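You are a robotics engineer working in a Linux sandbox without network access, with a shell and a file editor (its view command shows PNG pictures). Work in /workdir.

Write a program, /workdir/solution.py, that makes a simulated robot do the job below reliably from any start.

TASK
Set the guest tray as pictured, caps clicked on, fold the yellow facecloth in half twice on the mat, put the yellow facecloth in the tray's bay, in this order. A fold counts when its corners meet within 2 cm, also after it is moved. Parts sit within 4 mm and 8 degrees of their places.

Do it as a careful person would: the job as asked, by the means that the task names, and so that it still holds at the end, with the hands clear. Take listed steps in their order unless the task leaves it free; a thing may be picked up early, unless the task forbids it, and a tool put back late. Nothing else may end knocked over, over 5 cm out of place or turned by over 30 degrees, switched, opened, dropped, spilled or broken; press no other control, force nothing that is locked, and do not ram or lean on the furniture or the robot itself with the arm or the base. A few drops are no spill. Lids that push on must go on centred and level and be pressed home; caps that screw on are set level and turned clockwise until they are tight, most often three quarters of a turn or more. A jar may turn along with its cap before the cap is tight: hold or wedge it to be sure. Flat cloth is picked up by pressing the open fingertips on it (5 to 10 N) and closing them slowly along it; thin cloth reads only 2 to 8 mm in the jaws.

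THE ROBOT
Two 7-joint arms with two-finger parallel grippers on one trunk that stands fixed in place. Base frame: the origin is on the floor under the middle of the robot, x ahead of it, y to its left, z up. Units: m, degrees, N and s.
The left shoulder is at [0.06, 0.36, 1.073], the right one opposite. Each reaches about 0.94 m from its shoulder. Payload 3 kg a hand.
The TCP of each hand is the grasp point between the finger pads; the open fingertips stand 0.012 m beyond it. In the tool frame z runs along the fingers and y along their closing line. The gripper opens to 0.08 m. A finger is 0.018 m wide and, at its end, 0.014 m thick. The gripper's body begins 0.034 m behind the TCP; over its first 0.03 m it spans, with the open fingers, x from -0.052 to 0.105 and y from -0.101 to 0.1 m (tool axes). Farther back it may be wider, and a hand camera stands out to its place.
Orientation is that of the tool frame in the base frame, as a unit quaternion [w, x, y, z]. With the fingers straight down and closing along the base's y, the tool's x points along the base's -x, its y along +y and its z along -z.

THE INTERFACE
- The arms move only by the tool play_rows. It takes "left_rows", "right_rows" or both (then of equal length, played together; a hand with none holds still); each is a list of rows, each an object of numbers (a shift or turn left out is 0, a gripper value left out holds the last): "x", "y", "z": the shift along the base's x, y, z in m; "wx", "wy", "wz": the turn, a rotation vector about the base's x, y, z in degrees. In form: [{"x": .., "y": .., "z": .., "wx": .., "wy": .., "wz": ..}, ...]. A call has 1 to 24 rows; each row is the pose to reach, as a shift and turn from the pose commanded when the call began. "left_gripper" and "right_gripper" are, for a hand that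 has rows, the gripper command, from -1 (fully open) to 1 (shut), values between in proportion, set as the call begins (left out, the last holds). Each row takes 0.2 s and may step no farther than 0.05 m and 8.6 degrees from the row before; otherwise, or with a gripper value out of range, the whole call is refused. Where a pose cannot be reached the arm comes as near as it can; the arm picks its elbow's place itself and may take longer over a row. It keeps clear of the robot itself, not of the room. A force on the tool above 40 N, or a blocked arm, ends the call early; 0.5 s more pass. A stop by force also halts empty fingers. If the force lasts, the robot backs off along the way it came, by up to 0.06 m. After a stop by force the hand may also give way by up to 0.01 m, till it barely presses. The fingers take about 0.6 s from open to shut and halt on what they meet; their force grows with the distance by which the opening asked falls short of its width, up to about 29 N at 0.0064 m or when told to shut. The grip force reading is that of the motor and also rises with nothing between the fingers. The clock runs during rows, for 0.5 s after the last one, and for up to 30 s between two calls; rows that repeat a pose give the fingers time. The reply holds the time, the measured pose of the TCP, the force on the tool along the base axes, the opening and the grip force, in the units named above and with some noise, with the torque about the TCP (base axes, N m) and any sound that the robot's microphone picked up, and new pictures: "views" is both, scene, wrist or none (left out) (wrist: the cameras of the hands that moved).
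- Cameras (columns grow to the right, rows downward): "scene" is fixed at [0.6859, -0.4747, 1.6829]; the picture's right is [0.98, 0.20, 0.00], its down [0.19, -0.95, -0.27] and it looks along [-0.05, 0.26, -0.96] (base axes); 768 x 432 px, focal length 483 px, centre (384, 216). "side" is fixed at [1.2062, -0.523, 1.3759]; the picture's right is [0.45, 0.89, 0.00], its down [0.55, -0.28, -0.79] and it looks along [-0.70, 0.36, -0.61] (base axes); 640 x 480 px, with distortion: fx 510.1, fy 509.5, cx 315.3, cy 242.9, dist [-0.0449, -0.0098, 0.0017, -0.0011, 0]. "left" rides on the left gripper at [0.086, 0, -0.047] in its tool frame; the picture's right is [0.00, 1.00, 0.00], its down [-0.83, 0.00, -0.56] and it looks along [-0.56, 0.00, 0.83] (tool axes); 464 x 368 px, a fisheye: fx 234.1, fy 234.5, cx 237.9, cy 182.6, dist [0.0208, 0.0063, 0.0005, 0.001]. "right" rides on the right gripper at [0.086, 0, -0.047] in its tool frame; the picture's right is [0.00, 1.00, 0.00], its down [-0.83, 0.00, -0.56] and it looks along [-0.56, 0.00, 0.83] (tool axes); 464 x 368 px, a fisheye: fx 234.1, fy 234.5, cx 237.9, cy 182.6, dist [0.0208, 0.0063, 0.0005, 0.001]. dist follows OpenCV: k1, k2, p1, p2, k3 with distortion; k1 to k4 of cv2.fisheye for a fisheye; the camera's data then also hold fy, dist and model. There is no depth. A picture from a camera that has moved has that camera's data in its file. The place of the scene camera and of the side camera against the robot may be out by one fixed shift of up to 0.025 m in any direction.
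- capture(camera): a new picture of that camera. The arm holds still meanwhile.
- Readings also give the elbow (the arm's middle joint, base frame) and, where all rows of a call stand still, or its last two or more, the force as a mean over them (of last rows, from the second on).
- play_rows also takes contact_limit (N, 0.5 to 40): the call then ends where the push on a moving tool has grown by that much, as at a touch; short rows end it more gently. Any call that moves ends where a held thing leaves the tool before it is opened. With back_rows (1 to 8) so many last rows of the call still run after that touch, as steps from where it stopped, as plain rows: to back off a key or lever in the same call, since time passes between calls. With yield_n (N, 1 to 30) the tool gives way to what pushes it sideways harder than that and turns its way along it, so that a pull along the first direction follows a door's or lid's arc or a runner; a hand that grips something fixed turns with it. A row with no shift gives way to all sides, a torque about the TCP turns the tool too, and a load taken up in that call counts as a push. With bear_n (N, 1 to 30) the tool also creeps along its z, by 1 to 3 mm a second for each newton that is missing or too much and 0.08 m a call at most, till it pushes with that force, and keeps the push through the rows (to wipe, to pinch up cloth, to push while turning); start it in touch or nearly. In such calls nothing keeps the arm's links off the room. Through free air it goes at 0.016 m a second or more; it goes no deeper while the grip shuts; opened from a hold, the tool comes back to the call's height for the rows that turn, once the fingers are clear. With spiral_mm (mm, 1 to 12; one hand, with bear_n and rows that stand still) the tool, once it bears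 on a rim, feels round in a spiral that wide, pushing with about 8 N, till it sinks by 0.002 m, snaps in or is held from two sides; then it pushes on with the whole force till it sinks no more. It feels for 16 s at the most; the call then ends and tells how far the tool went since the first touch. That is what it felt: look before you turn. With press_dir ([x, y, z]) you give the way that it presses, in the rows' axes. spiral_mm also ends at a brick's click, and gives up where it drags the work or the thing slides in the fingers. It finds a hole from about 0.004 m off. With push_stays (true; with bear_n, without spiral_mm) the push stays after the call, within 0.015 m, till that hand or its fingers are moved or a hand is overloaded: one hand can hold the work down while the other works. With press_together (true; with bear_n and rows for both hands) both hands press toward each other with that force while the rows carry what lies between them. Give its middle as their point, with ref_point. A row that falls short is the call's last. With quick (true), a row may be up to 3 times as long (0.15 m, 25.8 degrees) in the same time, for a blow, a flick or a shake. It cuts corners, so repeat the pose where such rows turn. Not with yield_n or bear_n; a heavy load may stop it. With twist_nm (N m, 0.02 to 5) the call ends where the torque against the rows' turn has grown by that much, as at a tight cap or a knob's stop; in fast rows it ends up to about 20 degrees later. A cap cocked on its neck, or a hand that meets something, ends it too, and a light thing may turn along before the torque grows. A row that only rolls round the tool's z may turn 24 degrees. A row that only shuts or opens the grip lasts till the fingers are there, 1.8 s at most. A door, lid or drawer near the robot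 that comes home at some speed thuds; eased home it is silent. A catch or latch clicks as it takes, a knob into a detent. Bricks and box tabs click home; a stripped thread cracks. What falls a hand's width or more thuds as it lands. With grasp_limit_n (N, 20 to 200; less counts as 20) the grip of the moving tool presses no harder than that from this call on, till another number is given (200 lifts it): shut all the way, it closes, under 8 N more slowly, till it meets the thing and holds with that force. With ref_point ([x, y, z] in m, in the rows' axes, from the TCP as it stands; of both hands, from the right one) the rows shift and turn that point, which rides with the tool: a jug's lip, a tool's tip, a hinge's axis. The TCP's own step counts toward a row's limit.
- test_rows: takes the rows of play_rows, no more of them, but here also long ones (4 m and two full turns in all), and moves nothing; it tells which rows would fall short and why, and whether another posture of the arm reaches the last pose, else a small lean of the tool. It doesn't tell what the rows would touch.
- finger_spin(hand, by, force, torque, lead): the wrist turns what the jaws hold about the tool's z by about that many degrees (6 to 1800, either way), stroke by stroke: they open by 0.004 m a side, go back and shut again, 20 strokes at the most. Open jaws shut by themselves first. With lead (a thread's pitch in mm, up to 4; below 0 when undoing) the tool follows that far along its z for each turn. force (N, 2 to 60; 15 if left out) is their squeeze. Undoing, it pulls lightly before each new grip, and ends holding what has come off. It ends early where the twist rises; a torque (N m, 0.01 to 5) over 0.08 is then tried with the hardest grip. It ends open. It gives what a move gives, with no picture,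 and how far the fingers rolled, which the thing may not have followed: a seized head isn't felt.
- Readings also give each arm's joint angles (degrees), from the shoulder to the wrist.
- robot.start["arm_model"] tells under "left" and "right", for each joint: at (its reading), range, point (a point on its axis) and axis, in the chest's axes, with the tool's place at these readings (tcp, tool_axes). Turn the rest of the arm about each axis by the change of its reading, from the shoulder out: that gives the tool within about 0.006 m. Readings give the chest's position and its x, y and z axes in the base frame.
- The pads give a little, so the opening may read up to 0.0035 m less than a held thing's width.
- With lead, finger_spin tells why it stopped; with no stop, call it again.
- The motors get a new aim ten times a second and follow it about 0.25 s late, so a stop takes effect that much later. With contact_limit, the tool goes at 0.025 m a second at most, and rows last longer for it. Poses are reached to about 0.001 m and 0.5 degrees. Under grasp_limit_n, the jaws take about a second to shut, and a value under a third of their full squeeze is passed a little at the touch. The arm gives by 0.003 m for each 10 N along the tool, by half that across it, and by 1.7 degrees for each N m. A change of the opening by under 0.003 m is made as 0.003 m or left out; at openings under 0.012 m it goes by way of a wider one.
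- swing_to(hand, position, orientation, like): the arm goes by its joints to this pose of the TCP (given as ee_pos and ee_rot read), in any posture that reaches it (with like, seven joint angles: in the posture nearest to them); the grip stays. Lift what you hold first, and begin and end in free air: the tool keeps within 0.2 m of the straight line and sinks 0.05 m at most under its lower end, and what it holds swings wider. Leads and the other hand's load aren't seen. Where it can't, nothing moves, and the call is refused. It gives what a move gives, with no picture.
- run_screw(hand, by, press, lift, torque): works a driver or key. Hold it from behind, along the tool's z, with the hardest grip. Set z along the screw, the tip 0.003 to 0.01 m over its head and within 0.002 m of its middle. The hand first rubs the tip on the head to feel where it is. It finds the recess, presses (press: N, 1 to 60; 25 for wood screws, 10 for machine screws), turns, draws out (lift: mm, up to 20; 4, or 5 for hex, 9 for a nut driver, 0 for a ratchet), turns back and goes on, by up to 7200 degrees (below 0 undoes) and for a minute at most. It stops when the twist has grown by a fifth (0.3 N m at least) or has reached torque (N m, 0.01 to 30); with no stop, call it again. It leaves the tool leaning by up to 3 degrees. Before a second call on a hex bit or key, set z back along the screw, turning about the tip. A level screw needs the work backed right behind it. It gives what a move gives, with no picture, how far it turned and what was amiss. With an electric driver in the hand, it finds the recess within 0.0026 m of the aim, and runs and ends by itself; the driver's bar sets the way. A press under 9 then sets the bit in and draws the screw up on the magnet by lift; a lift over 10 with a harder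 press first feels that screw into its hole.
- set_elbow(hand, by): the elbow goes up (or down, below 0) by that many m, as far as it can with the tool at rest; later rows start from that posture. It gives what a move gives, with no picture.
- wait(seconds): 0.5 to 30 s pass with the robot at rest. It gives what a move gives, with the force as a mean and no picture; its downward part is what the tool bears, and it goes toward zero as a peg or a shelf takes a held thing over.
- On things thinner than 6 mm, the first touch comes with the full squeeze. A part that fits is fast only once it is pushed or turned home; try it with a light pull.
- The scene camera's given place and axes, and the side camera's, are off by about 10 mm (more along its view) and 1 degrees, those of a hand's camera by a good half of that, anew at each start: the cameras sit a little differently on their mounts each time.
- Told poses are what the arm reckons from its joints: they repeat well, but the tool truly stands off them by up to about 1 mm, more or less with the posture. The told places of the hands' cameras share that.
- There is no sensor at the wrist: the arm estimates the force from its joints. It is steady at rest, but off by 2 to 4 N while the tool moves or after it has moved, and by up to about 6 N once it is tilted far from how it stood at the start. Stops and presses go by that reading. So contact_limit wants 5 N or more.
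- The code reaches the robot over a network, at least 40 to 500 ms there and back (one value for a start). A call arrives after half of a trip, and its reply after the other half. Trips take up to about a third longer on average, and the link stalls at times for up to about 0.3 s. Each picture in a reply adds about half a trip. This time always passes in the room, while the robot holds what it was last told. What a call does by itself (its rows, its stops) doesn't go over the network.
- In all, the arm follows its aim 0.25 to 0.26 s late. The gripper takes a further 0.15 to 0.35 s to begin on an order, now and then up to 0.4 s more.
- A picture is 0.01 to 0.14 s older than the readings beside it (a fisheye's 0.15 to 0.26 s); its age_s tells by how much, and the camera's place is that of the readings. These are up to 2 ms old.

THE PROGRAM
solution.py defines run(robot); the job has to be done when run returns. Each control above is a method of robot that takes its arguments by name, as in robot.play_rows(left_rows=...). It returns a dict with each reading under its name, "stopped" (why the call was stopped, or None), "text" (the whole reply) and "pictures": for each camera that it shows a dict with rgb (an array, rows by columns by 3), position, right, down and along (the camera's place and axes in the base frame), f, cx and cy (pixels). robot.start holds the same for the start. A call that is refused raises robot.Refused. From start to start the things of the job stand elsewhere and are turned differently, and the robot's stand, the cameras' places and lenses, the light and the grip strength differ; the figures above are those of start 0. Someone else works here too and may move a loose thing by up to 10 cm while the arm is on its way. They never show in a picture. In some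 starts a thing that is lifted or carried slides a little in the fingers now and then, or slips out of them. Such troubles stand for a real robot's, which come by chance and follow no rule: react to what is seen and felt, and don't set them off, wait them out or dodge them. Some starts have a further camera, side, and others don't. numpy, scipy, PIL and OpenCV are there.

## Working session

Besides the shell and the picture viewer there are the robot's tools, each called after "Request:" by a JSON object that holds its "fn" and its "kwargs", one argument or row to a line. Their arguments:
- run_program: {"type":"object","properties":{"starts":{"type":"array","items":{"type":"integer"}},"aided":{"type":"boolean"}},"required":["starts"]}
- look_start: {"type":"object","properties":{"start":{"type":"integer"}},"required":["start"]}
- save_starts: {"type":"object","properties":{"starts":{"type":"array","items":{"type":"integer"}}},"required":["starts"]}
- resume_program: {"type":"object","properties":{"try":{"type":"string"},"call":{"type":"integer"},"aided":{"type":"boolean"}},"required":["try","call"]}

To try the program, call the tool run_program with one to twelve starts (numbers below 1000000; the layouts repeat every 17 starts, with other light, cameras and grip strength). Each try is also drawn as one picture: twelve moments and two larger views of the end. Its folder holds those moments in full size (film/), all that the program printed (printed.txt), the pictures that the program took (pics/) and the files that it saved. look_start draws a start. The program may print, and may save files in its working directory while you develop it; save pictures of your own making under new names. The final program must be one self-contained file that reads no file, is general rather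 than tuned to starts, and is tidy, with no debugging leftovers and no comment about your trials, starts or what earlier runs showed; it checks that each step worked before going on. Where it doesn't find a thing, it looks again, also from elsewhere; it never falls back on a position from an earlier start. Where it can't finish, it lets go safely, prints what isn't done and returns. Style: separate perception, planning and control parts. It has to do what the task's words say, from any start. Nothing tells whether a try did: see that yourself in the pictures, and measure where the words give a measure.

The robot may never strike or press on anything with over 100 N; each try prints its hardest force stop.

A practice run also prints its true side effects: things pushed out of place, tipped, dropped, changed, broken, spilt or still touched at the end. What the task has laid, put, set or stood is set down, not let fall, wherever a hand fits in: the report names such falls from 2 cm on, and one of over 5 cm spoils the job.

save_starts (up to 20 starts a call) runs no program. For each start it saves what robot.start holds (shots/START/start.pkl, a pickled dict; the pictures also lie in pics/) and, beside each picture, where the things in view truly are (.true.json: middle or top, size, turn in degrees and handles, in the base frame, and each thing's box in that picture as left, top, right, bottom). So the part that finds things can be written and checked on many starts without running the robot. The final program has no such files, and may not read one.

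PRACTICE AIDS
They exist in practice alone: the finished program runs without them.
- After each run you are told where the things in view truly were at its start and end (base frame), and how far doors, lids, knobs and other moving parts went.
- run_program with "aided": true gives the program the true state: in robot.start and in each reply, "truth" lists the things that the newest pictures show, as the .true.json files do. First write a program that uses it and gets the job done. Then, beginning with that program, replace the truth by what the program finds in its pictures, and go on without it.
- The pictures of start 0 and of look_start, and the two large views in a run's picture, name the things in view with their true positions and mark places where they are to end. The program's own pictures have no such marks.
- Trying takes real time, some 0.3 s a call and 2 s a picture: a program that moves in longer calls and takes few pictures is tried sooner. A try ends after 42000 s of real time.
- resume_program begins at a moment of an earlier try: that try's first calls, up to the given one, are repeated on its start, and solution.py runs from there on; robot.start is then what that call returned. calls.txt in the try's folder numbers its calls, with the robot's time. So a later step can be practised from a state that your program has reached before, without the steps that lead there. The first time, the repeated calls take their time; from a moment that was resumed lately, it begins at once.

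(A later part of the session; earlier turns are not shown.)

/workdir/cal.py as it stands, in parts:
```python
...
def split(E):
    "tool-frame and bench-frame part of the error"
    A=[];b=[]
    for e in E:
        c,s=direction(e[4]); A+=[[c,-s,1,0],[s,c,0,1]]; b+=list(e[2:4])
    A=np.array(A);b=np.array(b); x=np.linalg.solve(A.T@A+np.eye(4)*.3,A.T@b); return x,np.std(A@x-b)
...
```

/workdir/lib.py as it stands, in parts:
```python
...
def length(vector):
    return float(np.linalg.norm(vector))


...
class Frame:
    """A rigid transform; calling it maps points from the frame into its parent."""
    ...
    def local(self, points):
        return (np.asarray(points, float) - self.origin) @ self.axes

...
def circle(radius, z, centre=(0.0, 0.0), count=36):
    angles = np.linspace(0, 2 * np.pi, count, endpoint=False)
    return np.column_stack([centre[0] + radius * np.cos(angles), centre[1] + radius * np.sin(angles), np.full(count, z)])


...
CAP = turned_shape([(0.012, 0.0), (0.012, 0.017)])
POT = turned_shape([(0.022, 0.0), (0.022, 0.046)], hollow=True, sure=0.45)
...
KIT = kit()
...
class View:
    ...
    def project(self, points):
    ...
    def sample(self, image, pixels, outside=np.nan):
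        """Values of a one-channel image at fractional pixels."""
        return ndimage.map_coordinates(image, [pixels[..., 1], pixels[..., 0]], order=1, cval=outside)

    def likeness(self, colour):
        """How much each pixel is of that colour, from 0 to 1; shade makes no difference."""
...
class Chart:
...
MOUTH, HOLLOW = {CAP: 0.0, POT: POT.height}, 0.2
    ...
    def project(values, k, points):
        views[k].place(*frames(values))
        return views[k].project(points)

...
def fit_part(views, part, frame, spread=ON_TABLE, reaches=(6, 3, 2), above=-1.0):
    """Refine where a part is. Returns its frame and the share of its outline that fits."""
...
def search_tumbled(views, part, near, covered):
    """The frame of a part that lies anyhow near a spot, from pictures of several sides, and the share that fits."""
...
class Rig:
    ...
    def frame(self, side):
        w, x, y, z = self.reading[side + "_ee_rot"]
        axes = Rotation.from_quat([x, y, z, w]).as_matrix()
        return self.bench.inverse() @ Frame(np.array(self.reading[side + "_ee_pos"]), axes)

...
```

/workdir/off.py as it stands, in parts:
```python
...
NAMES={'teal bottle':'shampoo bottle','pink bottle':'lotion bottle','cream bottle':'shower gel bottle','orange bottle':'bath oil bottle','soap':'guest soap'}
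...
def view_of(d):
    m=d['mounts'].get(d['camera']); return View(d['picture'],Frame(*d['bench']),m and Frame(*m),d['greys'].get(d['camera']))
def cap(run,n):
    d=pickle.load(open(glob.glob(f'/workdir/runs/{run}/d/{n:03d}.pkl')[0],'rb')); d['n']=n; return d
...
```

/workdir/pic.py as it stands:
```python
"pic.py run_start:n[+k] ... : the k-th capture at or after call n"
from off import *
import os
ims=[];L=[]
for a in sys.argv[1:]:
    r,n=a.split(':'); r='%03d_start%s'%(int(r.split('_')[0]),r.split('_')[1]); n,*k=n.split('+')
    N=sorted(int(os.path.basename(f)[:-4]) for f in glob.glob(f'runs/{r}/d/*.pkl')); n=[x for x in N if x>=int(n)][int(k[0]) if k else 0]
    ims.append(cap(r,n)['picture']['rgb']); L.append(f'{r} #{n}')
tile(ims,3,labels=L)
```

```bash
cd /workdir; python ts.py 39 | cut -c1-2600
```

```text
start0  tB:0 pB:1 cB:1 oB:1 tC:12s2 pC<INJECT pink cap [185, -86, 53]>[DROP#141]<tumbled pink cap 0.9600 [ 0.174 -0.061  0.   ] 2><find ([174, -61, 8], 0) true [174, -61, 8] 0 #151> pC:2 cC:3 oC:2 pot~ dish~<INJECT soap dish [278, -75, 55]>[DROP#211]<tumbled soap dish 0.9900 [ 0.23  -0.102 -0.   ] 0><find ([230, -102, 10], 0) true [230, -102, 9] 0 #221> dish:12s5:5s3 rest~<INJECT soap rest [420, -40, 37]>[DROP#247]<tumbled soap rest 0.8800 [ 0.406 -0.045  0.001] 2><find ([406, -45, 6], 0) true [406, -45, 6] 0 #258> rest:15s9 soap:0(92%,2.4) pot:9s1 lid<INJECT pot lid [283, -151, 34]>[DROP#307]<tumbled pot lid 1.0000 [ 0.263 -0.13  -0.001] 2><find ([263, -131, 9], 0) true [263, -131, 9] 0 #318> lid:3(36%,0.8)
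start1 [lost#42]
start3  tB:0 pB<INJECT pink bottle [321, -28, 85]>[DROP#91]<tumbled pink bottle 0.8700 [ 0.301 -0.012 -0.001] 0><find ([301, -12, 40], 0) true [300, -12, 40] 0 #101> pB:1 cB:0 oB<INJECT orange bottle [163, 84, 98]>[DROP#133]<tumbled orange bottle 0.9600 [0.572 0.015 0.015] 91><find ([574, 55, 15], 91) true [572, 57, 15] 90 #143><no move orange bottle><tumbled orange bottle 0.8600 [0.572 0.015 0.014] 90><find ([574, 55, 14], 90) true [572, 57, 15] 90 #160> tC:2 pC:2 cC:3 dish<INJECT soap dish [230, 40, 62]>[DROP#208]<tumbled soap dish 0.9900 [0.198 0.04  0.016] 30><find ([202, 40, 24], 30) true [201, 41, 25] 29 #220> dish~ dish:6s0 rest~<INJECT soap rest [484, -63, 34]>[DROP#252]<tumbled soap rest 0.9000 [ 0.474 -0.041 -0.   ] 0><find ([474, -41, 6], 0) true [474, -39, 6] 0 #263> rest:14s9 soap<INJECT soap [251, -91, 37]>[DROP#285]<tumbled soap 0.9800 [ 0.234 -0.09  -0.   ] 2><find ([234, -90, 9], 0) true [233, -89, 9] 0 #299> soap:1(100%,0.6) pot:1 lid:1(56%,1.3)
start4  tB<INJECT teal bottle [76, 102, 98]>[DROP#75]<tumbled teal bottle 0.8100 [0.052 0.129 0.053] 105><find ([18, 148, 43], 105) true [18, 148, 42] 105 #85><no move teal bottle><tumbled teal bottle 0.7900 [0.052 0.129 0.054] 106><find ([18, 148, 43], 106) true [18, 148, 42] 105 #103> pB:0 cB:1 oB:1 pC:3 cC:2 oC:2 dish~<INJECT soap dish [385, 21, 37]>[DROP#187]<tumbled soap dish 0.9900 [ 0.392  0.034 -0.   ] 0><find ([392, 34, 10], 0) true [393, 34, 9] 0 #198> dish{stay 33%,1.1}:2 rest~ rest:9 soap<INJECT soap [349, -121, 54]>[DROP#241]<tumbled soap 0.3900 [-0.023 -0.037  0.015] 58><tumbled soap 0.2800 [ 0.347 -0.099  0.016] 66><find ([331, -115, 9], 0) true [331, -115, 27] 0 #270> soap~<tumbled soap 0.8700 [ 0.33  -0.114  0.019] 4><find ([331, -114, 28], 4) true [331, -115, 27] 0 #281> soap~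 soap[moved soap#292] soap:1(96%,1.3) pot<INJECT cotton pot [190, 27, 73]>[DROP#312]<tumbled cotton pot 0.8100 [0.165 0.033 0.03 ] 71><find ([144, 38, 37], 71) true [144, 38, 37] 70 #322><no move cotton pot><tumbled cotton pot 0.7500 [0.164 0.033 0.03 ] 68><find ([143, 39, 39], 68) true [144, 38, 37] 70 #339>
start6  tB[lost#73][DROP#73]<tumbled teal bottle 0.8500 [ 0.175 -0.056 -0.001] 0><find ([175, -56, 40], 0) true [175, -56, 40] 0 #83> tB[DROP#89]<tumbled teal bottle 0.5800 [0.041 0.129 0.008] 0><find ([41, 129, 49], 0) true [40, 129, 50] 0 #100> tB:0 pB:1 cB:0 oB:1(94%,2.4) tC:2 pC:2 cC<INJECT cream cap [140, 80, 101]>[DROP#186]<tumbled cream cap 0.7200 [0.136 0.088 0.009] 6><find ([137, 87, 17], 0) true [137, 87, 18] 0 #196><no move cream cap><find ([138, 86, 17], 0) true [137, 87, 18] 0 #207> oC[lost#213]<INJECT orange cap [243, 117, 59]>[DROP#215]<tumbled orange cap 0.9900 [ 0.265  0.068 -0.001] 2><find ([265, 68, 8], 0) true [265, 68, 8] 0 #225> oC:13s3 dish<tumbled soap dish 0.9900 [ 0.515 -0.067 -0.001] 1><find ([515, -66, 10], 0) true [514, -66, 9] 0 #251> dish:6s1 rest<INJECT soap rest [377, -35, 36]>[DROP#273]<tumbled soap rest 0.8600 [ 0.368 -0.034 -0.   ] 2><find ([368, -34, 6], 0) true [368, -34, 6] 0 #284> rest:9 soap<INJECT soap [418, -55, 49]>[DROP#305]<tumbled soap 0.9800 [ 0.397 -0.05  -0.001] 1><find ([397, -50, 9], 0) true [396, -50, 9] 0 #316> soap~ soap:0(93%,1.6) pot:1 lid:2(38%,2.1)
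start8  tB:0 pB:0 cB{stay 22%,1.7}:1 oB{stay 31%,2.3}:1 tC:2 pC<INJECT pink cap [252, -113, 35]>[DROP#146]<tumbled pink cap 1.0000 [ 0.222 -0.078  0.   ] 1><find ([222, -78, 8], 0) true [222, -78, 8] 0 #157> pC:2 cC<INJECT cream cap [158, -64, 35]>[DROP#178]<tumbled cream cap 0.8100 [ 0.16  -0.05   0.001] 10><find ([161, -50, 10], 10) true [161, -50, 10] 7 #189> cC cC:2 oC:2 dish~ dish{stay 28%,2.2}:3 rest~ rest:10 soap:0(95%,0.6) pot<INJECT cotton pot [240, 11, 49]>[DROP#285]<tumbled cotton pot 0.6300 [0.224 0.021 0.048] 179><find ([224, 21, 25], 179) true [224, 21, 23] 0 #296><no move cotton pot><find ([224, 23, 23], 0) true [224, 21, 23] 0 #307> pot:10s0 lid<INJECT pot lid [300, -94, 34]>[DROP#329]<tumbled pot lid 1.0000 [ 0.277 -0.071 -0.   ] 3><find ([277, -72, 9], 0) true [277, -71, 9] 0 #340> lid<tumbled pot lid 1.0000 [ 0.352 -0.009  0.   ] 1><find ([352, -10, 9], 0) true [352, -9, 9] 0 #356> lid:0(55%,1.3)
start9  tB:1 pB<INJECT pink bottle [100, 60, 92]>[DROP#87]<tumbled pink bottle 0.6500 [0.09  0.092 0.009] 0><find ([90, 92, 49], 0) true [91, 92, 49] 0 #97> pB:0 cB:1 oB:1 tC:2 pC:2 cC:2(75%,4.0) cC<tumbled cream cap 0.2800 [ 0.06  -0.085  0.011] 67><tumbled cream cap 0.3400 [0.372 0.257 0.08 ] 28><tumbled cream cap 0.2400 [ 0.368 -0.263  0.079] 55><tumbled cream cap 0.3200 [ 0.06  -0.098  0.001] 65><tumbled cream cap 0.4100 [ 0.726 -0.12   0.071] 89><tumbled cream cap 0.2300 [0.805 0.143 0.01 ] 28><tumbled cream cap 0.2100 [0.009 0.253 0.082] 55><tumbled cream cap 0.3100 [0.19  0.259 0.09 ] 125><find False true [124, 129, 86] 0 #267><tumbled cream cap 0.2400 [0.405 0.267 0.071] 105><tumbled cream cap 0.3200 [ 0.061 -0.087  0.007] 71><find ([402, 24, 8], 0) true [403, -187, 8] 0 #301> cC<tumbled cream cap 0.2100 [0.086 0.255 0.075] 73><tumbled cream cap 0.2800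 [0.4   0.265 0.071] 98><tumbled cream cap 0.3100 [ 0.062 -0.095  0.008] 67><tumbled cream cap 0.4200 [-0.024 -0.114  0.031] 54><tumbled cream cap 0.2700 [0.401 0.265 0.072] 101><tumbled cream cap 0.1800 [ 0.753 -0.108  0.07 ] 102><tumbled cream cap 0.3700 [0.184 0.264 0.092] 133><tumbled cream cap 0.2600 [0.101 0.278 0.082] 108><find False true [403, -187, 8] 0 #396><tumbled cream cap 0.4400 [-0.098 -0.14   0.037] 114><tumbled cream cap 0.4300 [-0.019 -0.099  0.041] 133><tumbled cream cap 0.2200 [0.47  0.087 0.078] 102><tumbled cream cap 0.5100 [-0.083 -0.141  0.03 ] 74><find ([85, 179, 8], 0) true [83, 127, 86] 0 #453><no move cream cap><tumbled cream cap 0.3100 [ 0.059 -0.089  0.001] 77><tumbled cream cap 0.2800 [-0.037 -0.12   0.069] 131><tumbled cream cap 0.2100 [0.407 0.256 0.083] 90><tumbled cream cap 0.3700 [0.186 0.261 0.094] 130><tumbled cream cap 0.3000 [0.14  0.255 0.078] 23><tumbled cream cap 0.3500 [0.179 0.261 0.088] 88><find False true [124, 129, 86] 0 #529><tumbled cream cap 0.3100 [ 0.059 -0.089  0.001] 77><tumbled cream cap 0.3900 [-0.034 -0.135  0.058] 50><tumbled cream cap 0.3000 [0.605 0.054 0.022] 139><tumbled cream cap 0.2800 [0.4   0.265 0.072] 104><tumbled cream cap 0.5800 [-0.018 -0.085  0.022] 35><find ([-15, -81, 29], 35) true [42, 129, 87] 0 #593> cC<tumbled cream cap 0.2800 [0.078 0.264 0.094] 99><tumbled cream cap 0.4500 [-0.096 -0.135  0.039] 100><tumbled cream cap 0.3200 [ 0.061 -0.096  0.001] 74><tumbled cream cap 0.4500 [-0.085 -0.144  0.035] 86><tumbled cream cap 0.5500 [-0.016 -0.11   0.031] 40><find ([-14, -105, 37], 40) true [42, 129, 87] 0 #651> cC<tumbled cream cap 0.3300 [0.238 0.251 0.091] 74><tumbled cream cap 0.6400 [-0.058 -0.08  -0.012] 113><find ([-59
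start11  tB<INJECT teal bottle [76, 103, 97]>[DROP#75]<tumbled teal bottle 0.7100 [0.082 0.092 0.037] 102><find ([71, 54, 29], 102) true [72, 54, 28] 102 #86><no move teal bottle><tumbled teal bottle 0.6900 [0.082 0.092 0.037] 102><find ([72, 54, 29], 102) true [72, 54, 28] 102 #104> pB:21s3 cB:1 oB:1 pC<INJECT pink cap [217, -117, 34]>[DROP#150]<tumbled pink cap 1.0000 [ 0.201 -0.087  0.   ] 0><find ([201, -87, 8], 0) true [201, -87, 8] 0 #161> pC:2 cC:3 oC:2(97%,2.7) dish<INJECT soap dish [180, 20, 61]>[DROP#208]<tumbled soap dish 0.9800 [0.153 0.025 0.022] 1><find ([153, 25, 31], 1) true [152, 24, 31] 1 #219> dish{stay 30%,1.4}:33s32:32s30:31s30 dish{stay 29%,1.2}:32s31:31s30:30s30 dish{stay 27%,0.9}:33s32:32s31:31s29 dish{stay 30%,1.0}:32s30:31s31:30s30 dish{stay 29%,1.6}:31s30:30s29:30s28 dish{stay 27%,0.9}:32s30:31s29:30s19 dish{stay 30%,1.7}:27s8:4s2 rest{stay 33%,1.0}:10 soap:1(95%,0.6) pot:1 lid<INJECT pot lid [215, -56, 35]>[DROP#432]<tumbled pot lid 1.0000 [ 0.21  -0.042 -0.   ] 1><find ([210, -42, 9], 0) true [211, -42, 9] 0 #443> lid:3(38%,1.2)
```

```bash
cd /workdir && grep -v "^    miss" runs/039_start1/log.txt | sed -n '/#33 /,$p' | cut -c1-170 | head -64; ./py pic.py 39_1:36 39_1:46 39_1:56 39_1:64 39_1:72 39_1:76
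```

```text
 #33 n=2 t=71.1 {'contact_limit': 8} r [0.3959, -0.2146, 0.7648] F[-0.8, -2.1, 1.4] w12.5 g43  
 #34 n=5 t=73.4 {'right_gripper': -0.75} r [0.3952, -0.2146, 0.7638] F[-0.6, -1.1, -0.1] w69.7 g0  
 #35 n=5 t=75.4  r [0.3956, -0.2149, 0.8436] F[0.1, -1.0, -0.7] w69.7 g0  
 #36 n=12 t=78.8 {'right_gripper': -1.0} r [0.4018, -0.1883, 0.9984] F[0.2, -1.3, -1.3] w79.7 g0  
 #37 n=12 t=82.1 {'right_gripper': -1.0} r [0.4145, -0.128, 0.9977] F[0.9, -1.6, -2.0] w79.7 g0  
 #38 capture right cloth 357
> cloth 630 36 [-0.124 -0.202] [0.074 0.02 ]
 #39 n=11 t=85.9 {'right_gripper': -1.0} r [0.4504, -0.1225, 0.9981] F[1.2, -1.4, -1.0] w79.7 g0  
 #40 n=11 t=89.0 {'right_gripper': -1.0} r [0.4659, -0.1198, 0.83] F[0.0, 0.3, -1.0] w79.7 g0  
 #41 n=4 t=92.7 {'contact_limit': 14} r [0.4659, -0.1195, 0.7607] F[-1.2, -1.7, 7.5] w79.9 g0  
 #42 n=5 t=96.1 {'right_gripper': 0.85} r [0.4668, -0.1209, 0.7618] F[0.6, -0.2, 3.2] w6.2 g2 STOP stopped in row 1 (right hand): the held thing left the tool; the comman
 #43 n=6 t=98.2  r [0.4657, -0.197, 0.7995] F[-0.7, 0.0, -0.7] w6.2 g1  
 #44 n=2 t=100.8 {'contact_limit': 8} r [0.4668, -0.1965, 0.7705] F[0.2, -1.8, 3.6] w6.3 g3 STOP stopped in row 2 (right hand): the force on the tool changed by as much a
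 #45 n=5 t=103.3 {'right_gripper': -0.75} r [0.4666, -0.1974, 0.7693] F[0.4, -1.4, 0.0] w70.0 g0  
 #46 n=5 t=105.2  r [0.4656, -0.1988, 0.8477] F[-0.5, -0.6, -1.2] w70.0 g0  
 #47 n=12 t=108.5 {'right_gripper': -1.0} r [0.449, -0.1778, 0.9965] F[0.3, -0.4, -1.1] w79.9 g0  
 #48 n=12 t=112.0 {'right_gripper': -1.0} r [0.414, -0.1285, 0.9969] F[1.0, -0.9, -1.5] w79.9 g0  
 #49 capture right cloth 630
> cloth 710 70 [-0.118 -0.202] [0.104 0.014]
 #50 n=11 t=115.8 {'right_gripper': -1.0} r [0.4691, -0.1247, 0.9958] F[-0.2, -1.3, -0.3] w79.9 g0  
 #51 n=11 t=119.0 {'right_gripper': -1.0} r [0.4931, -0.1226, 0.8281] F[-0.6, -0.5, -0.1] w79.9 g0  
 #52 n=4 t=122.8 {'contact_limit': 14} r [0.4939, -0.1223, 0.7607] F[-4.0, -3.4, 10.9] w79.9 g0  
 #53 n=5 t=126.1 {'right_gripper': 0.85} r [0.4952, -0.1245, 0.761] F[-0.8, -8.9, 10.3] w10.6 g25  
 #54 n=1 t=127.2  r [0.4952, -0.1245, 0.761] F[-1.0, -8.9, 10.2] w10.6 g25  
 #55 n=5 t=129.7  r [0.4926, -0.1913, 0.7959] F[1.2, -1.0, -1.2] w9.8 g24  
 #56 n=1 t=130.9  r [0.4955, -0.1934, 0.7956] F[1.3, -0.8, -1.6] w9.8 g24  
 #57 n=2 t=133.2 {'contact_limit': 8} r [0.4953, -0.1936, 0.7723] F[-0.5, -3.0, 4.0] w9.7 g23 STOP stopped in row 2 (right hand): the force on the tool changed by as much
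 #58 n=5 t=136.6 {'right_gripper': -0.75} r [0.4956, -0.1936, 0.773] F[-0.9, -2.4, -1.0] w69.9 g0  
 #59 n=5 t=138.6  r [0.4949, -0.1939, 0.851] F[-0.2, -1.1, 0.3] w69.9 g0  
 #60 n=13 t=142.3 {'right_gripper': -1.0} r [0.4667, -0.1706, 0.9967] F[2.4, -1.5, -0.8] w79.9 g0  
 #61 n=12 t=145.7 {'right_gripper': -1.0} r [0.4146, -0.1279, 0.9969] F[2.4, -2.0, -2.4] w79.9 g0  
 #62 capture right cloth 710
> cloth 834 107 [-0.1  -0.19] [0.176 0.026]
 #63 n=11 t=149.6 {'right_gripper': -1.0} r [0.5196, -0.1175, 0.9958] F[-0.7, -1.8, -0.9] w79.9 g0  
 #64 n=11 t=152.6 {'right_gripper': -1.0} r [0.5667, -0.1121, 0.8285] F[0.4, -1.1, -1.0] w79.9 g0  
 #65 n=4 t=156.4 {'contact_limit': 14} r [0.5675, -0.1123, 0.7597] F[-2.6, -2.4, 7.6] w79.9 g0  
 #66 n=5 t=159.7 {'right_gripper': 0.85} r [0.5686, -0.1147, 0.7607] F[-1.5, -7.2, 10.5] w11.3 g34  
 #67 n=1 t=160.8  r [0.5686, -0.1147, 0.7607] F[-1.5, -7.2, 10.7] w11.3 g33  
 #68 n=6 t=163.0  r [0.5665, -0.1942, 0.7957] F[0.0, -0.2, 0.0] w11.1 g28  
 #69 n=1 t=164.1  r [0.5681, -0.197, 0.7957] F[0.6, -1.2, -0.1] w11.1 g28  
 #70 n=2 t=166.4 {'contact_limit': 8} r [0.5682, -0.1966, 0.7747] F[-0.6, -1.0, 2.1] w11.1 g28 STOP stopped in row 2 (right hand): the force on the tool changed by as muc
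 #71 n=5 t=168.9 {'right_gripper': -0.75} r [0.568, -0.1966, 0.7749] F[0.1, -1.5, -0.3] w70.4 g0  
 #72 n=5 t=170.8  r [0.568, -0.1969, 0.8548] F[-0.9, -1.6, -1.6] w70.4 g0  
 #73 n=12 t=174.2 {'right_gripper': -1.0} r [0.5099, -0.1713, 0.9976] F[0.2, -2.6, -1.2] w79.9 g0  
 #74 n=11 t=177.3 {'right_gripper': -1.0} r [0.4147, -0.128, 0.998] F[0.7, -1.8, -0.6] w79.9 g0  
 #75 capture right cloth 834
> cloth 741 35 [-0.088 -0.184] [0.176 0.008]
 #76 n=11 t=181.0 {'right_gripper': -1.0} r [0.4485, -0.1297, 0.9981] F[1.1, -1.3, 0.5] w79.9 g0  
 #77 n=11 t=184.2 {'right_gripper': -1.0} r [0.4637, -0.1299, 0.8301] F[-0.7, -1.1, 0.1] w79.9 g0  
 #78 n=4 t=188.3 {'contact_limit': 14} r [0.4644, -0.1302, 0.7655] F[0.2, -1.7, 4.5] w79.9 g0 STOP stopped in row 4 (right hand): the force on the tool changed by as much
 #79 n=5 t=191.0 {'right_gripper': 0.85} r [0.4648, -0.1313, 0.7664] F[1.4, -4.7, 5.8] w8.0 g21  
 #80 n=1 t=192.1  r [0.4648, -0.1313, 0.7664] F[1.5, -4.9, 5.8] w8.0 g21  
 #81 n=5 t=194.0  r [0.4627, -0.1956, 0.7979] F[0.1, -0.9, 0.5] w6.4 g14  
 #82 n=2 t=196.4 {'contact_limit': 8} r [0.4622, -0.1948, 0.7736] F[1.3, -0.3, 4.9] w6.2 g13 STOP stopped in row 2 (right hand): the force on the tool changed by as much 
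 #83 n=5 t=199.6 {'right_gripper': -0.75} r [0.462, -0.1951, 0.7736] F[0.1, -0.3, 0.4] w69.9 g0  
 #84 n=5 t=201.5  r [0.462, -0.1951, 0.8523] F[0.2, -0.2, -0.9] w69.9 g0  
 #85 n=1 t=203.4  l [0.322, 0.4003, 1.1008] F[0.2, -1.7, -0.1] w79.9 g0  
 #86 n=3 t=205.0  r [0.462, -0.1954, 0.9587] F[0.0, -0.4, 0.5] w69.9 g0  Traceback (most recent call last):
  File "/workdir/pic.py", line 7, in <module>
    N=sorted(int(os.path.basename(f)[:-4]) for f in glob.glob(f'runs/{r}/d/*.pkl')); n=[x for x in N if x>=int(n)][int(k[0]) if k else 0]
                                                                                       ~~~~~~~~~~~~~~~~~~~~~~~~~~~^^^^^^^^^^^^^^^^^^^^^^^
IndexError: list index out of range
```

View /workdir/v/a.png

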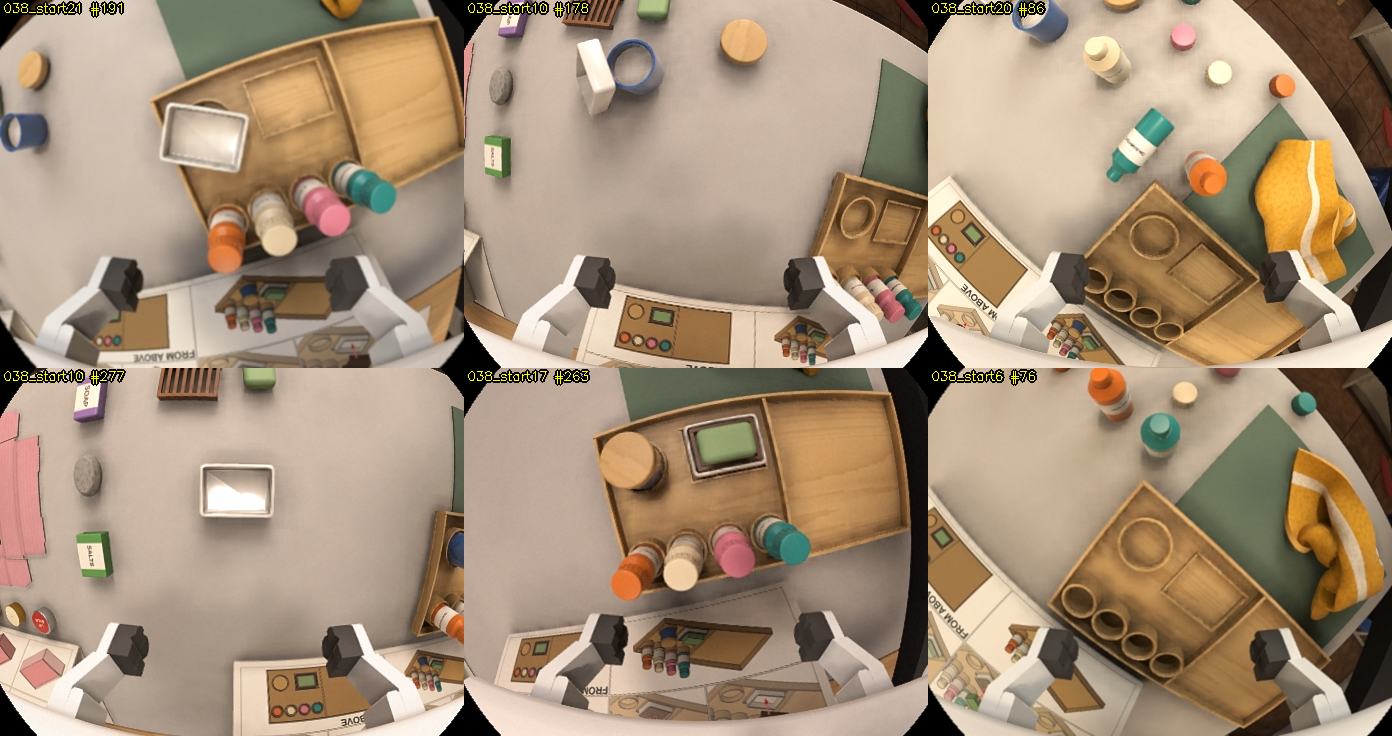

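```bash
cd /workdir && ./py pic.py 39_1:22 39_1:36 39_1:46 39_1:56 39_1:64 && ./py -c "
import cv2; i=cv2.imread('v/a.png'); cv2.imwrite('v/a.png',cv2.resize(i,None,fx=.75,fy=.75,interpolation=cv2.INTER_AREA))"; grep -h "^> cloth" runs/03[89]_*/log.txt | cut -c1-70 | awk '{printf "%s/%s ", $3,$4}'; grep -v "^    miss" runs/039_start1/log.txt | sed -n '/> cloth/,$p' | cut -c1-150 | head -10
```

```text
457/457 432/0 370/273 410/0 359/318 559/30 487/0 557/556 395/0 490/489 535/0 508/480 495/0 516/347 343/0 537/486 387/0 512/172 447/0 455/0 478/325 447/0 459/0 494/492 420/0 535/213 358/0 293/198 409/0 357/316 630/36 710/70 834/107 741/35 479/469 402/0 488/487 458/0 500/472 512/0 485/483 427/0 533/483 378/0 535/218 415/0 > cloth 357 316 [-0.112 -0.046] [0.068 0.092]
 #28 n=19 t=57.2 {'right_gripper': -1.0} r [0.3831, -0.0958, 0.83] F[0.0, 0.0, 0.4] w79.9 g0  
 #29 n=4 t=61.0 {'contact_limit': 14} r [0.3838, -0.0961, 0.7589] F[-1.1, -0.8, 0.6] w79.9 g0  
 #30 n=5 t=64.8 {'right_gripper': 0.85} r [0.3836, -0.0965, 0.7591] F[-2.2, -4.1, 3.3] w14.4 g30  
 #31 n=1 t=65.9  r [0.3836, -0.0965, 0.7591] F[-2.2, -4.0, 3.3] w14.4 g30  
 #32 n=7 t=68.8  r [0.3949, -0.2145, 0.7997] F[0.6, 0.3, -1.5] w12.5 g43  
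 #33 n=2 t=71.1 {'contact_limit': 8} r [0.3959, -0.2146, 0.7648] F[-0.8, -2.1, 1.4] w12.5 g43  
 #34 n=5 t=73.4 {'right_gripper': -0.75} r [0.3952, -0.2146, 0.7638] F[-0.6, -1.1, -0.1] w69.7 g0  
 #35 n=5 t=75.4  r [0.3956, -0.2149, 0.8436] F[0.1, -1.0, -0.7] w69.7 g0  
 #36 n=12 t=78.8 {'right_gripper': -1.0} r [0.4018, -0.1883, 0.9984] F[0.2, -1.3, -1.3] w79.7 g0  
```

View /workdir/v/a.png

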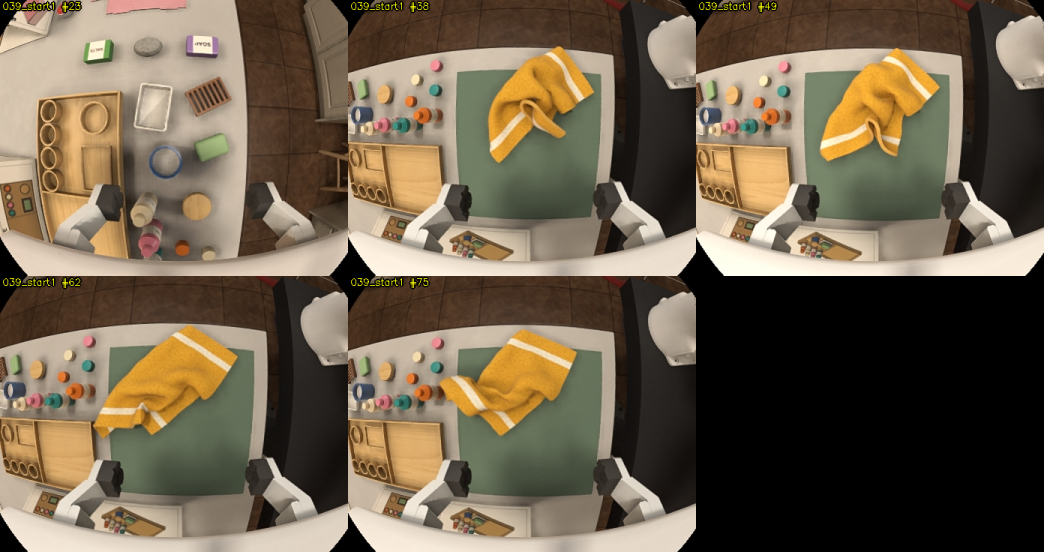

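```bash
cd /workdir && python ts.py 39_9 x | sed 's/<tumbled cream[^>]*>//g' | cut -c600-2600; for s in 0 3 4 6 8 11; do grep -h "^> mouth" runs/039_start$s/log.txt | sed 's/\([0-9]\.[0-9][0-9]\)[0-9]*/\1/g' | tr '\n' ' '; done
```

```text
nd ([-59, -72, -16], 113) true [42, 129, 87] 0 #669><no move cream cap><find False true [42, 129, 87] 0 #749><find ([564, 1, 8], 0) true [403, -187, 8] 0 #785> dish~#785<INJECT soap dish [247, -121, 62]>[DROP#794]<tumbled soap dish 1.0000 [ 0.237 -0.119 -0.001] 0><find ([237, -119, 9], 0) true [239, -119, 9] 0 #805> cC~#805<find ([-81, -105, 7], 65) true [42, 129, 87] 0 #890><no move cream cap><find ([675, 74, 8], 0) true [403, -187, 8] 0 #923> oC#923:3(100%,3.8) dish#938{stay 25%,2.4}:2 rest#950<INJECT soap rest [87, -2, 66]>[DROP#960]<tumbled soap rest 0.3200 [ 0.212 -0.233 -0.03 ] 34><tumbled soap rest 0.2000 [ 0.261 -0.265  0.04 ] 34><find ([60, 27, 15], 0) true [81, 16, 28] 23 #989><no move soap rest><tumbled soap rest 0.2200 [ 0.528 -0.263  0.007] 23><tumbled soap rest 0.2200 [ 0.439 -0.261  0.004] 16>{tray 52%}<find ([63, 31, 15], 0) true [81, 16, 28] 23 #1022> soap~#1022<INJECT soap [422, -131, 37]>[DROP#1030]<tumbled soap 0.9800 [ 0.43  -0.129 -0.   ] 3><find ([430, -130, 9], 0) true [432, -131, 9] 0 #1041> soap#1041:15s14:15s14:15s14 soap#1065:14s13:14s13:14s12 soap#1088:14s12:14s12:14s12(67%,4.1) soap#1111<tumbled soap 0.2800 [ 0.052 -0.037 -0.002] 29><tumbled soap 0.3900 [ 0.611  0.037 -0.003] 7><tumbled soap 0.2800 [ 0.051 -0.037 -0.001] 29><tumbled soap 0.3400 [-0.123 -0.019  0.003] 64>{tray 51%}<tumbled soap 0.5000 [ 0.6    0.045 -0.003] 23><tumbled soap 0.3800 [-0.123 -0.019  0.003] 61><find ([59, 36, 18], 0) true [62, 34, 33] 27 #1192> pot#1192<INJECT cotton pot [203, 24, 74]>[DROP#1200]<tumbled cotton pot 0.8000 [0.145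 0.039 0.064] 138><find ([159, 33, 47], 138) true [161, 33, 46] 42 #1211><no move cotton pot>{tray 50%}<tumbled cotton pot 0.7800 [0.174 0.027 0.03 ] 42><find ([160, 33, 47], 42) true [161, 33, 46] 42 #1228> pot~#1228<tumbled cotton pot 0.5100 [0.165 0.035 0.02 ] 29><find ([155, 38, 40], 29) true [159, 34, 46] 46 #1242> pot#1242<tumbled cotton pot 0.8000 [0.142 0.04  0.062] 135><find ([157, 34, 46], 135) true [159, 34, 46] 46 #1253> po
> mouth pink cap [None, -0.00] > mouth cotton pot [None, 0.40] > mouth cotton pot [0.52, None] > mouth cream cap [None, 0.02] > mouth orange cap [None, 0.04] > mouth pink cap [None, 0.01] > mouth cream cap [None, 0.00] > mouth cotton pot [0.00, None] > mouth pink cap [None, 0.01] 
```

```bash
cd /workdir && cat > tum.py <<'EOF'
"re-run the tumbled searches of a run offline"
from off import *
import re,os
P_={p.name:p for p in KIT}
def cases(runs):
  for r in runs:
    caps=[]
    for l in open(r+'/log.txt'):
        if m:=re.match(r' #(\d+) capture',l): caps.append(int(m[1]))
        if m:=re.match(r'> M tumbled (.*) ([\d.]+) \[(.*)\] (\d+)',l):
            D=[cap(r[5:],n) for n in caps[-3:]]; part=P_[m[1]]; o=np.array(m[3].split(),float); b=Frame(*D[0]['bench'])
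            T=[t for d in D for t in d['truth'] if t['name']==('bottle cap' if part.shape is CAP else NAMES.get(part.name,part.name))]
            t=min(T,key=lambda t:length(b.local(t['centre'])-o),default=None); real=t is not None and length(b.local(t['centre'])-o)<part.shape.height/2+.012
            yield r[5:],caps[-1],D,part,o,float(m[2]),(b.local(t['centre']),t.get('tilt',0)) if real else None
if __name__=='__main__':
  out={True:[],False:[]}
  for r,n,D,part,o,sh,tr in cases(sorted(glob.glob('runs/039_*'))):
    if not tr and sh<.38: continue
    V=[view_of(d) for d in D]
    f,share=search_tumbled(V,part,tr[0][:2] if tr else o[:2],lambda v:0)
    if tr and length(f([0,0,part.shape.height/2])-tr[0])>.01: continue
    per=sorted(fit_part([v],part,f,(1e-5,0,0,0,0,0),(2,))[1] for v in V)
    s='%s %.2f/%.2f z%d'%(part.name[:3]+part.name[-3:],share,per[1],1000*f(part.shape.skin)[:,2].min())
    if tr and part.shape in MOUTH:
        for z in (0,part.shape.height):
            outward=f.axes[:,2]*(1 if z else -1); fc=[(v.frame.origin-f([0,0,z]))@outward/length(v.frame.origin-f([0,0,z])) for v in V]
            if max(fc)>.25:
                v=V[np.argmax(fc)]; px=v.project(f(np.vstack([circle(k*part.shape.radius,z) for k in (.25,.5,.7,.85)])))
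                up=(outward[2]>0)==(tr[1]<90); is_mouth=up==(part.shape is POT)
                s+=' %s(%.2f %.2f)'%('M' if is_mouth else 'c',*[np.ptp(np.percentile(v.sample(i,px,0),[12,88])) for i in (v.light,v.likeness(part.colour))])
    out[bool(tr)].append(s)
  for k in out: print(k,' | '.join(sorted(out[k])))
EOF
./py tum.py
```

```text
True cotpot 0.54/0.56 z12 M(0.61 0.80) | cotpot 0.54/0.60 z12 M(0.65 0.78) | cotpot 0.62/0.56 z1 M(0.80 0.85) | cotpot 0.65/0.70 z0 M(0.81 0.74) | cotpot 0.69/0.85 z13 M(0.70 0.57) | cotpot 0.77/0.82 z14 M(0.73 0.56) | cotpot 0.78/0.79 z9 M(0.49 0.97) | cotpot 0.80/0.83 z9 M(0.50 0.92) | crecap 0.74/0.60 z7 c(0.15 0.13) | crecap 0.81/0.86 z0 c(0.09 0.00) | oracap 0.99/1.00 z0 c(0.17 0.11) | oratle 0.87/0.90 z-1 | oratle 0.96/0.93 z0 | pincap 0.96/0.96 z0 c(0.09 0.01) | pincap 1.00/1.00 z0 c(0.08 0.00) | pincap 1.00/1.00 z0 c(0.11 0.00) | pintle 0.65/0.69 z8 | pintle 0.86/0.91 z-1 | potlid 1.00/1.00 z-1 | potlid 1.00/1.00 z-1 | potlid 1.00/1.00 z0 | potlid 1.00/1.00 z0 | soaest 0.86/0.81 z-1 | soaest 0.88/0.83 z0 | soaest 0.90/0.85 z0 | soaish 0.98/0.97 z21 | soaish 0.99/0.99 z-1 | soaish 0.99/0.99 z0 | soaish 0.99/1.00 z-1 | soaish 0.99/1.00 z0 | soaish 1.00/1.00 z-1 | soaoap 0.87/0.90 z17 | soaoap 0.98/0.99 z0 | soaoap 0.98/0.99 z0 | soaoap 0.98/1.00 z-1 | teatle 0.58/0.58 z8 | teatle 0.70/0.59 z9 | teatle 0.71/0.65 z9 | teatle 0.79/0.79 z22 | teatle 0.81/0.77 z22 | teatle 0.85/0.82 z-1
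False crecap 0.18/0.24 z75 | crecap 0.34/0.40 z2 | crecap 0.41/0.26 z59 | crecap 0.46/0.48 z27 | crecap 0.47/0.45 z28 | crecap 0.47/0.58 z-7 | crecap 0.49/0.51 z13 | crecap 0.50/0.52 z-59 | crecap 0.50/0.54 z13 | crecap 0.51/0.54 z16 | crecap 0.55/0.56 z-68 | crecap 0.57/0.59 z-7 | crecap 0.59/0.40 z21 | crecap 0.63/0.51 z18 | crecap 0.66/0.56 z-47 | soaoap 0.26/0.27 z4 | soaoap 0.37/0.49 z-11 | soaoap 0.38/0.34 z-16 | soaoap 0.42/0.42 z-26
```

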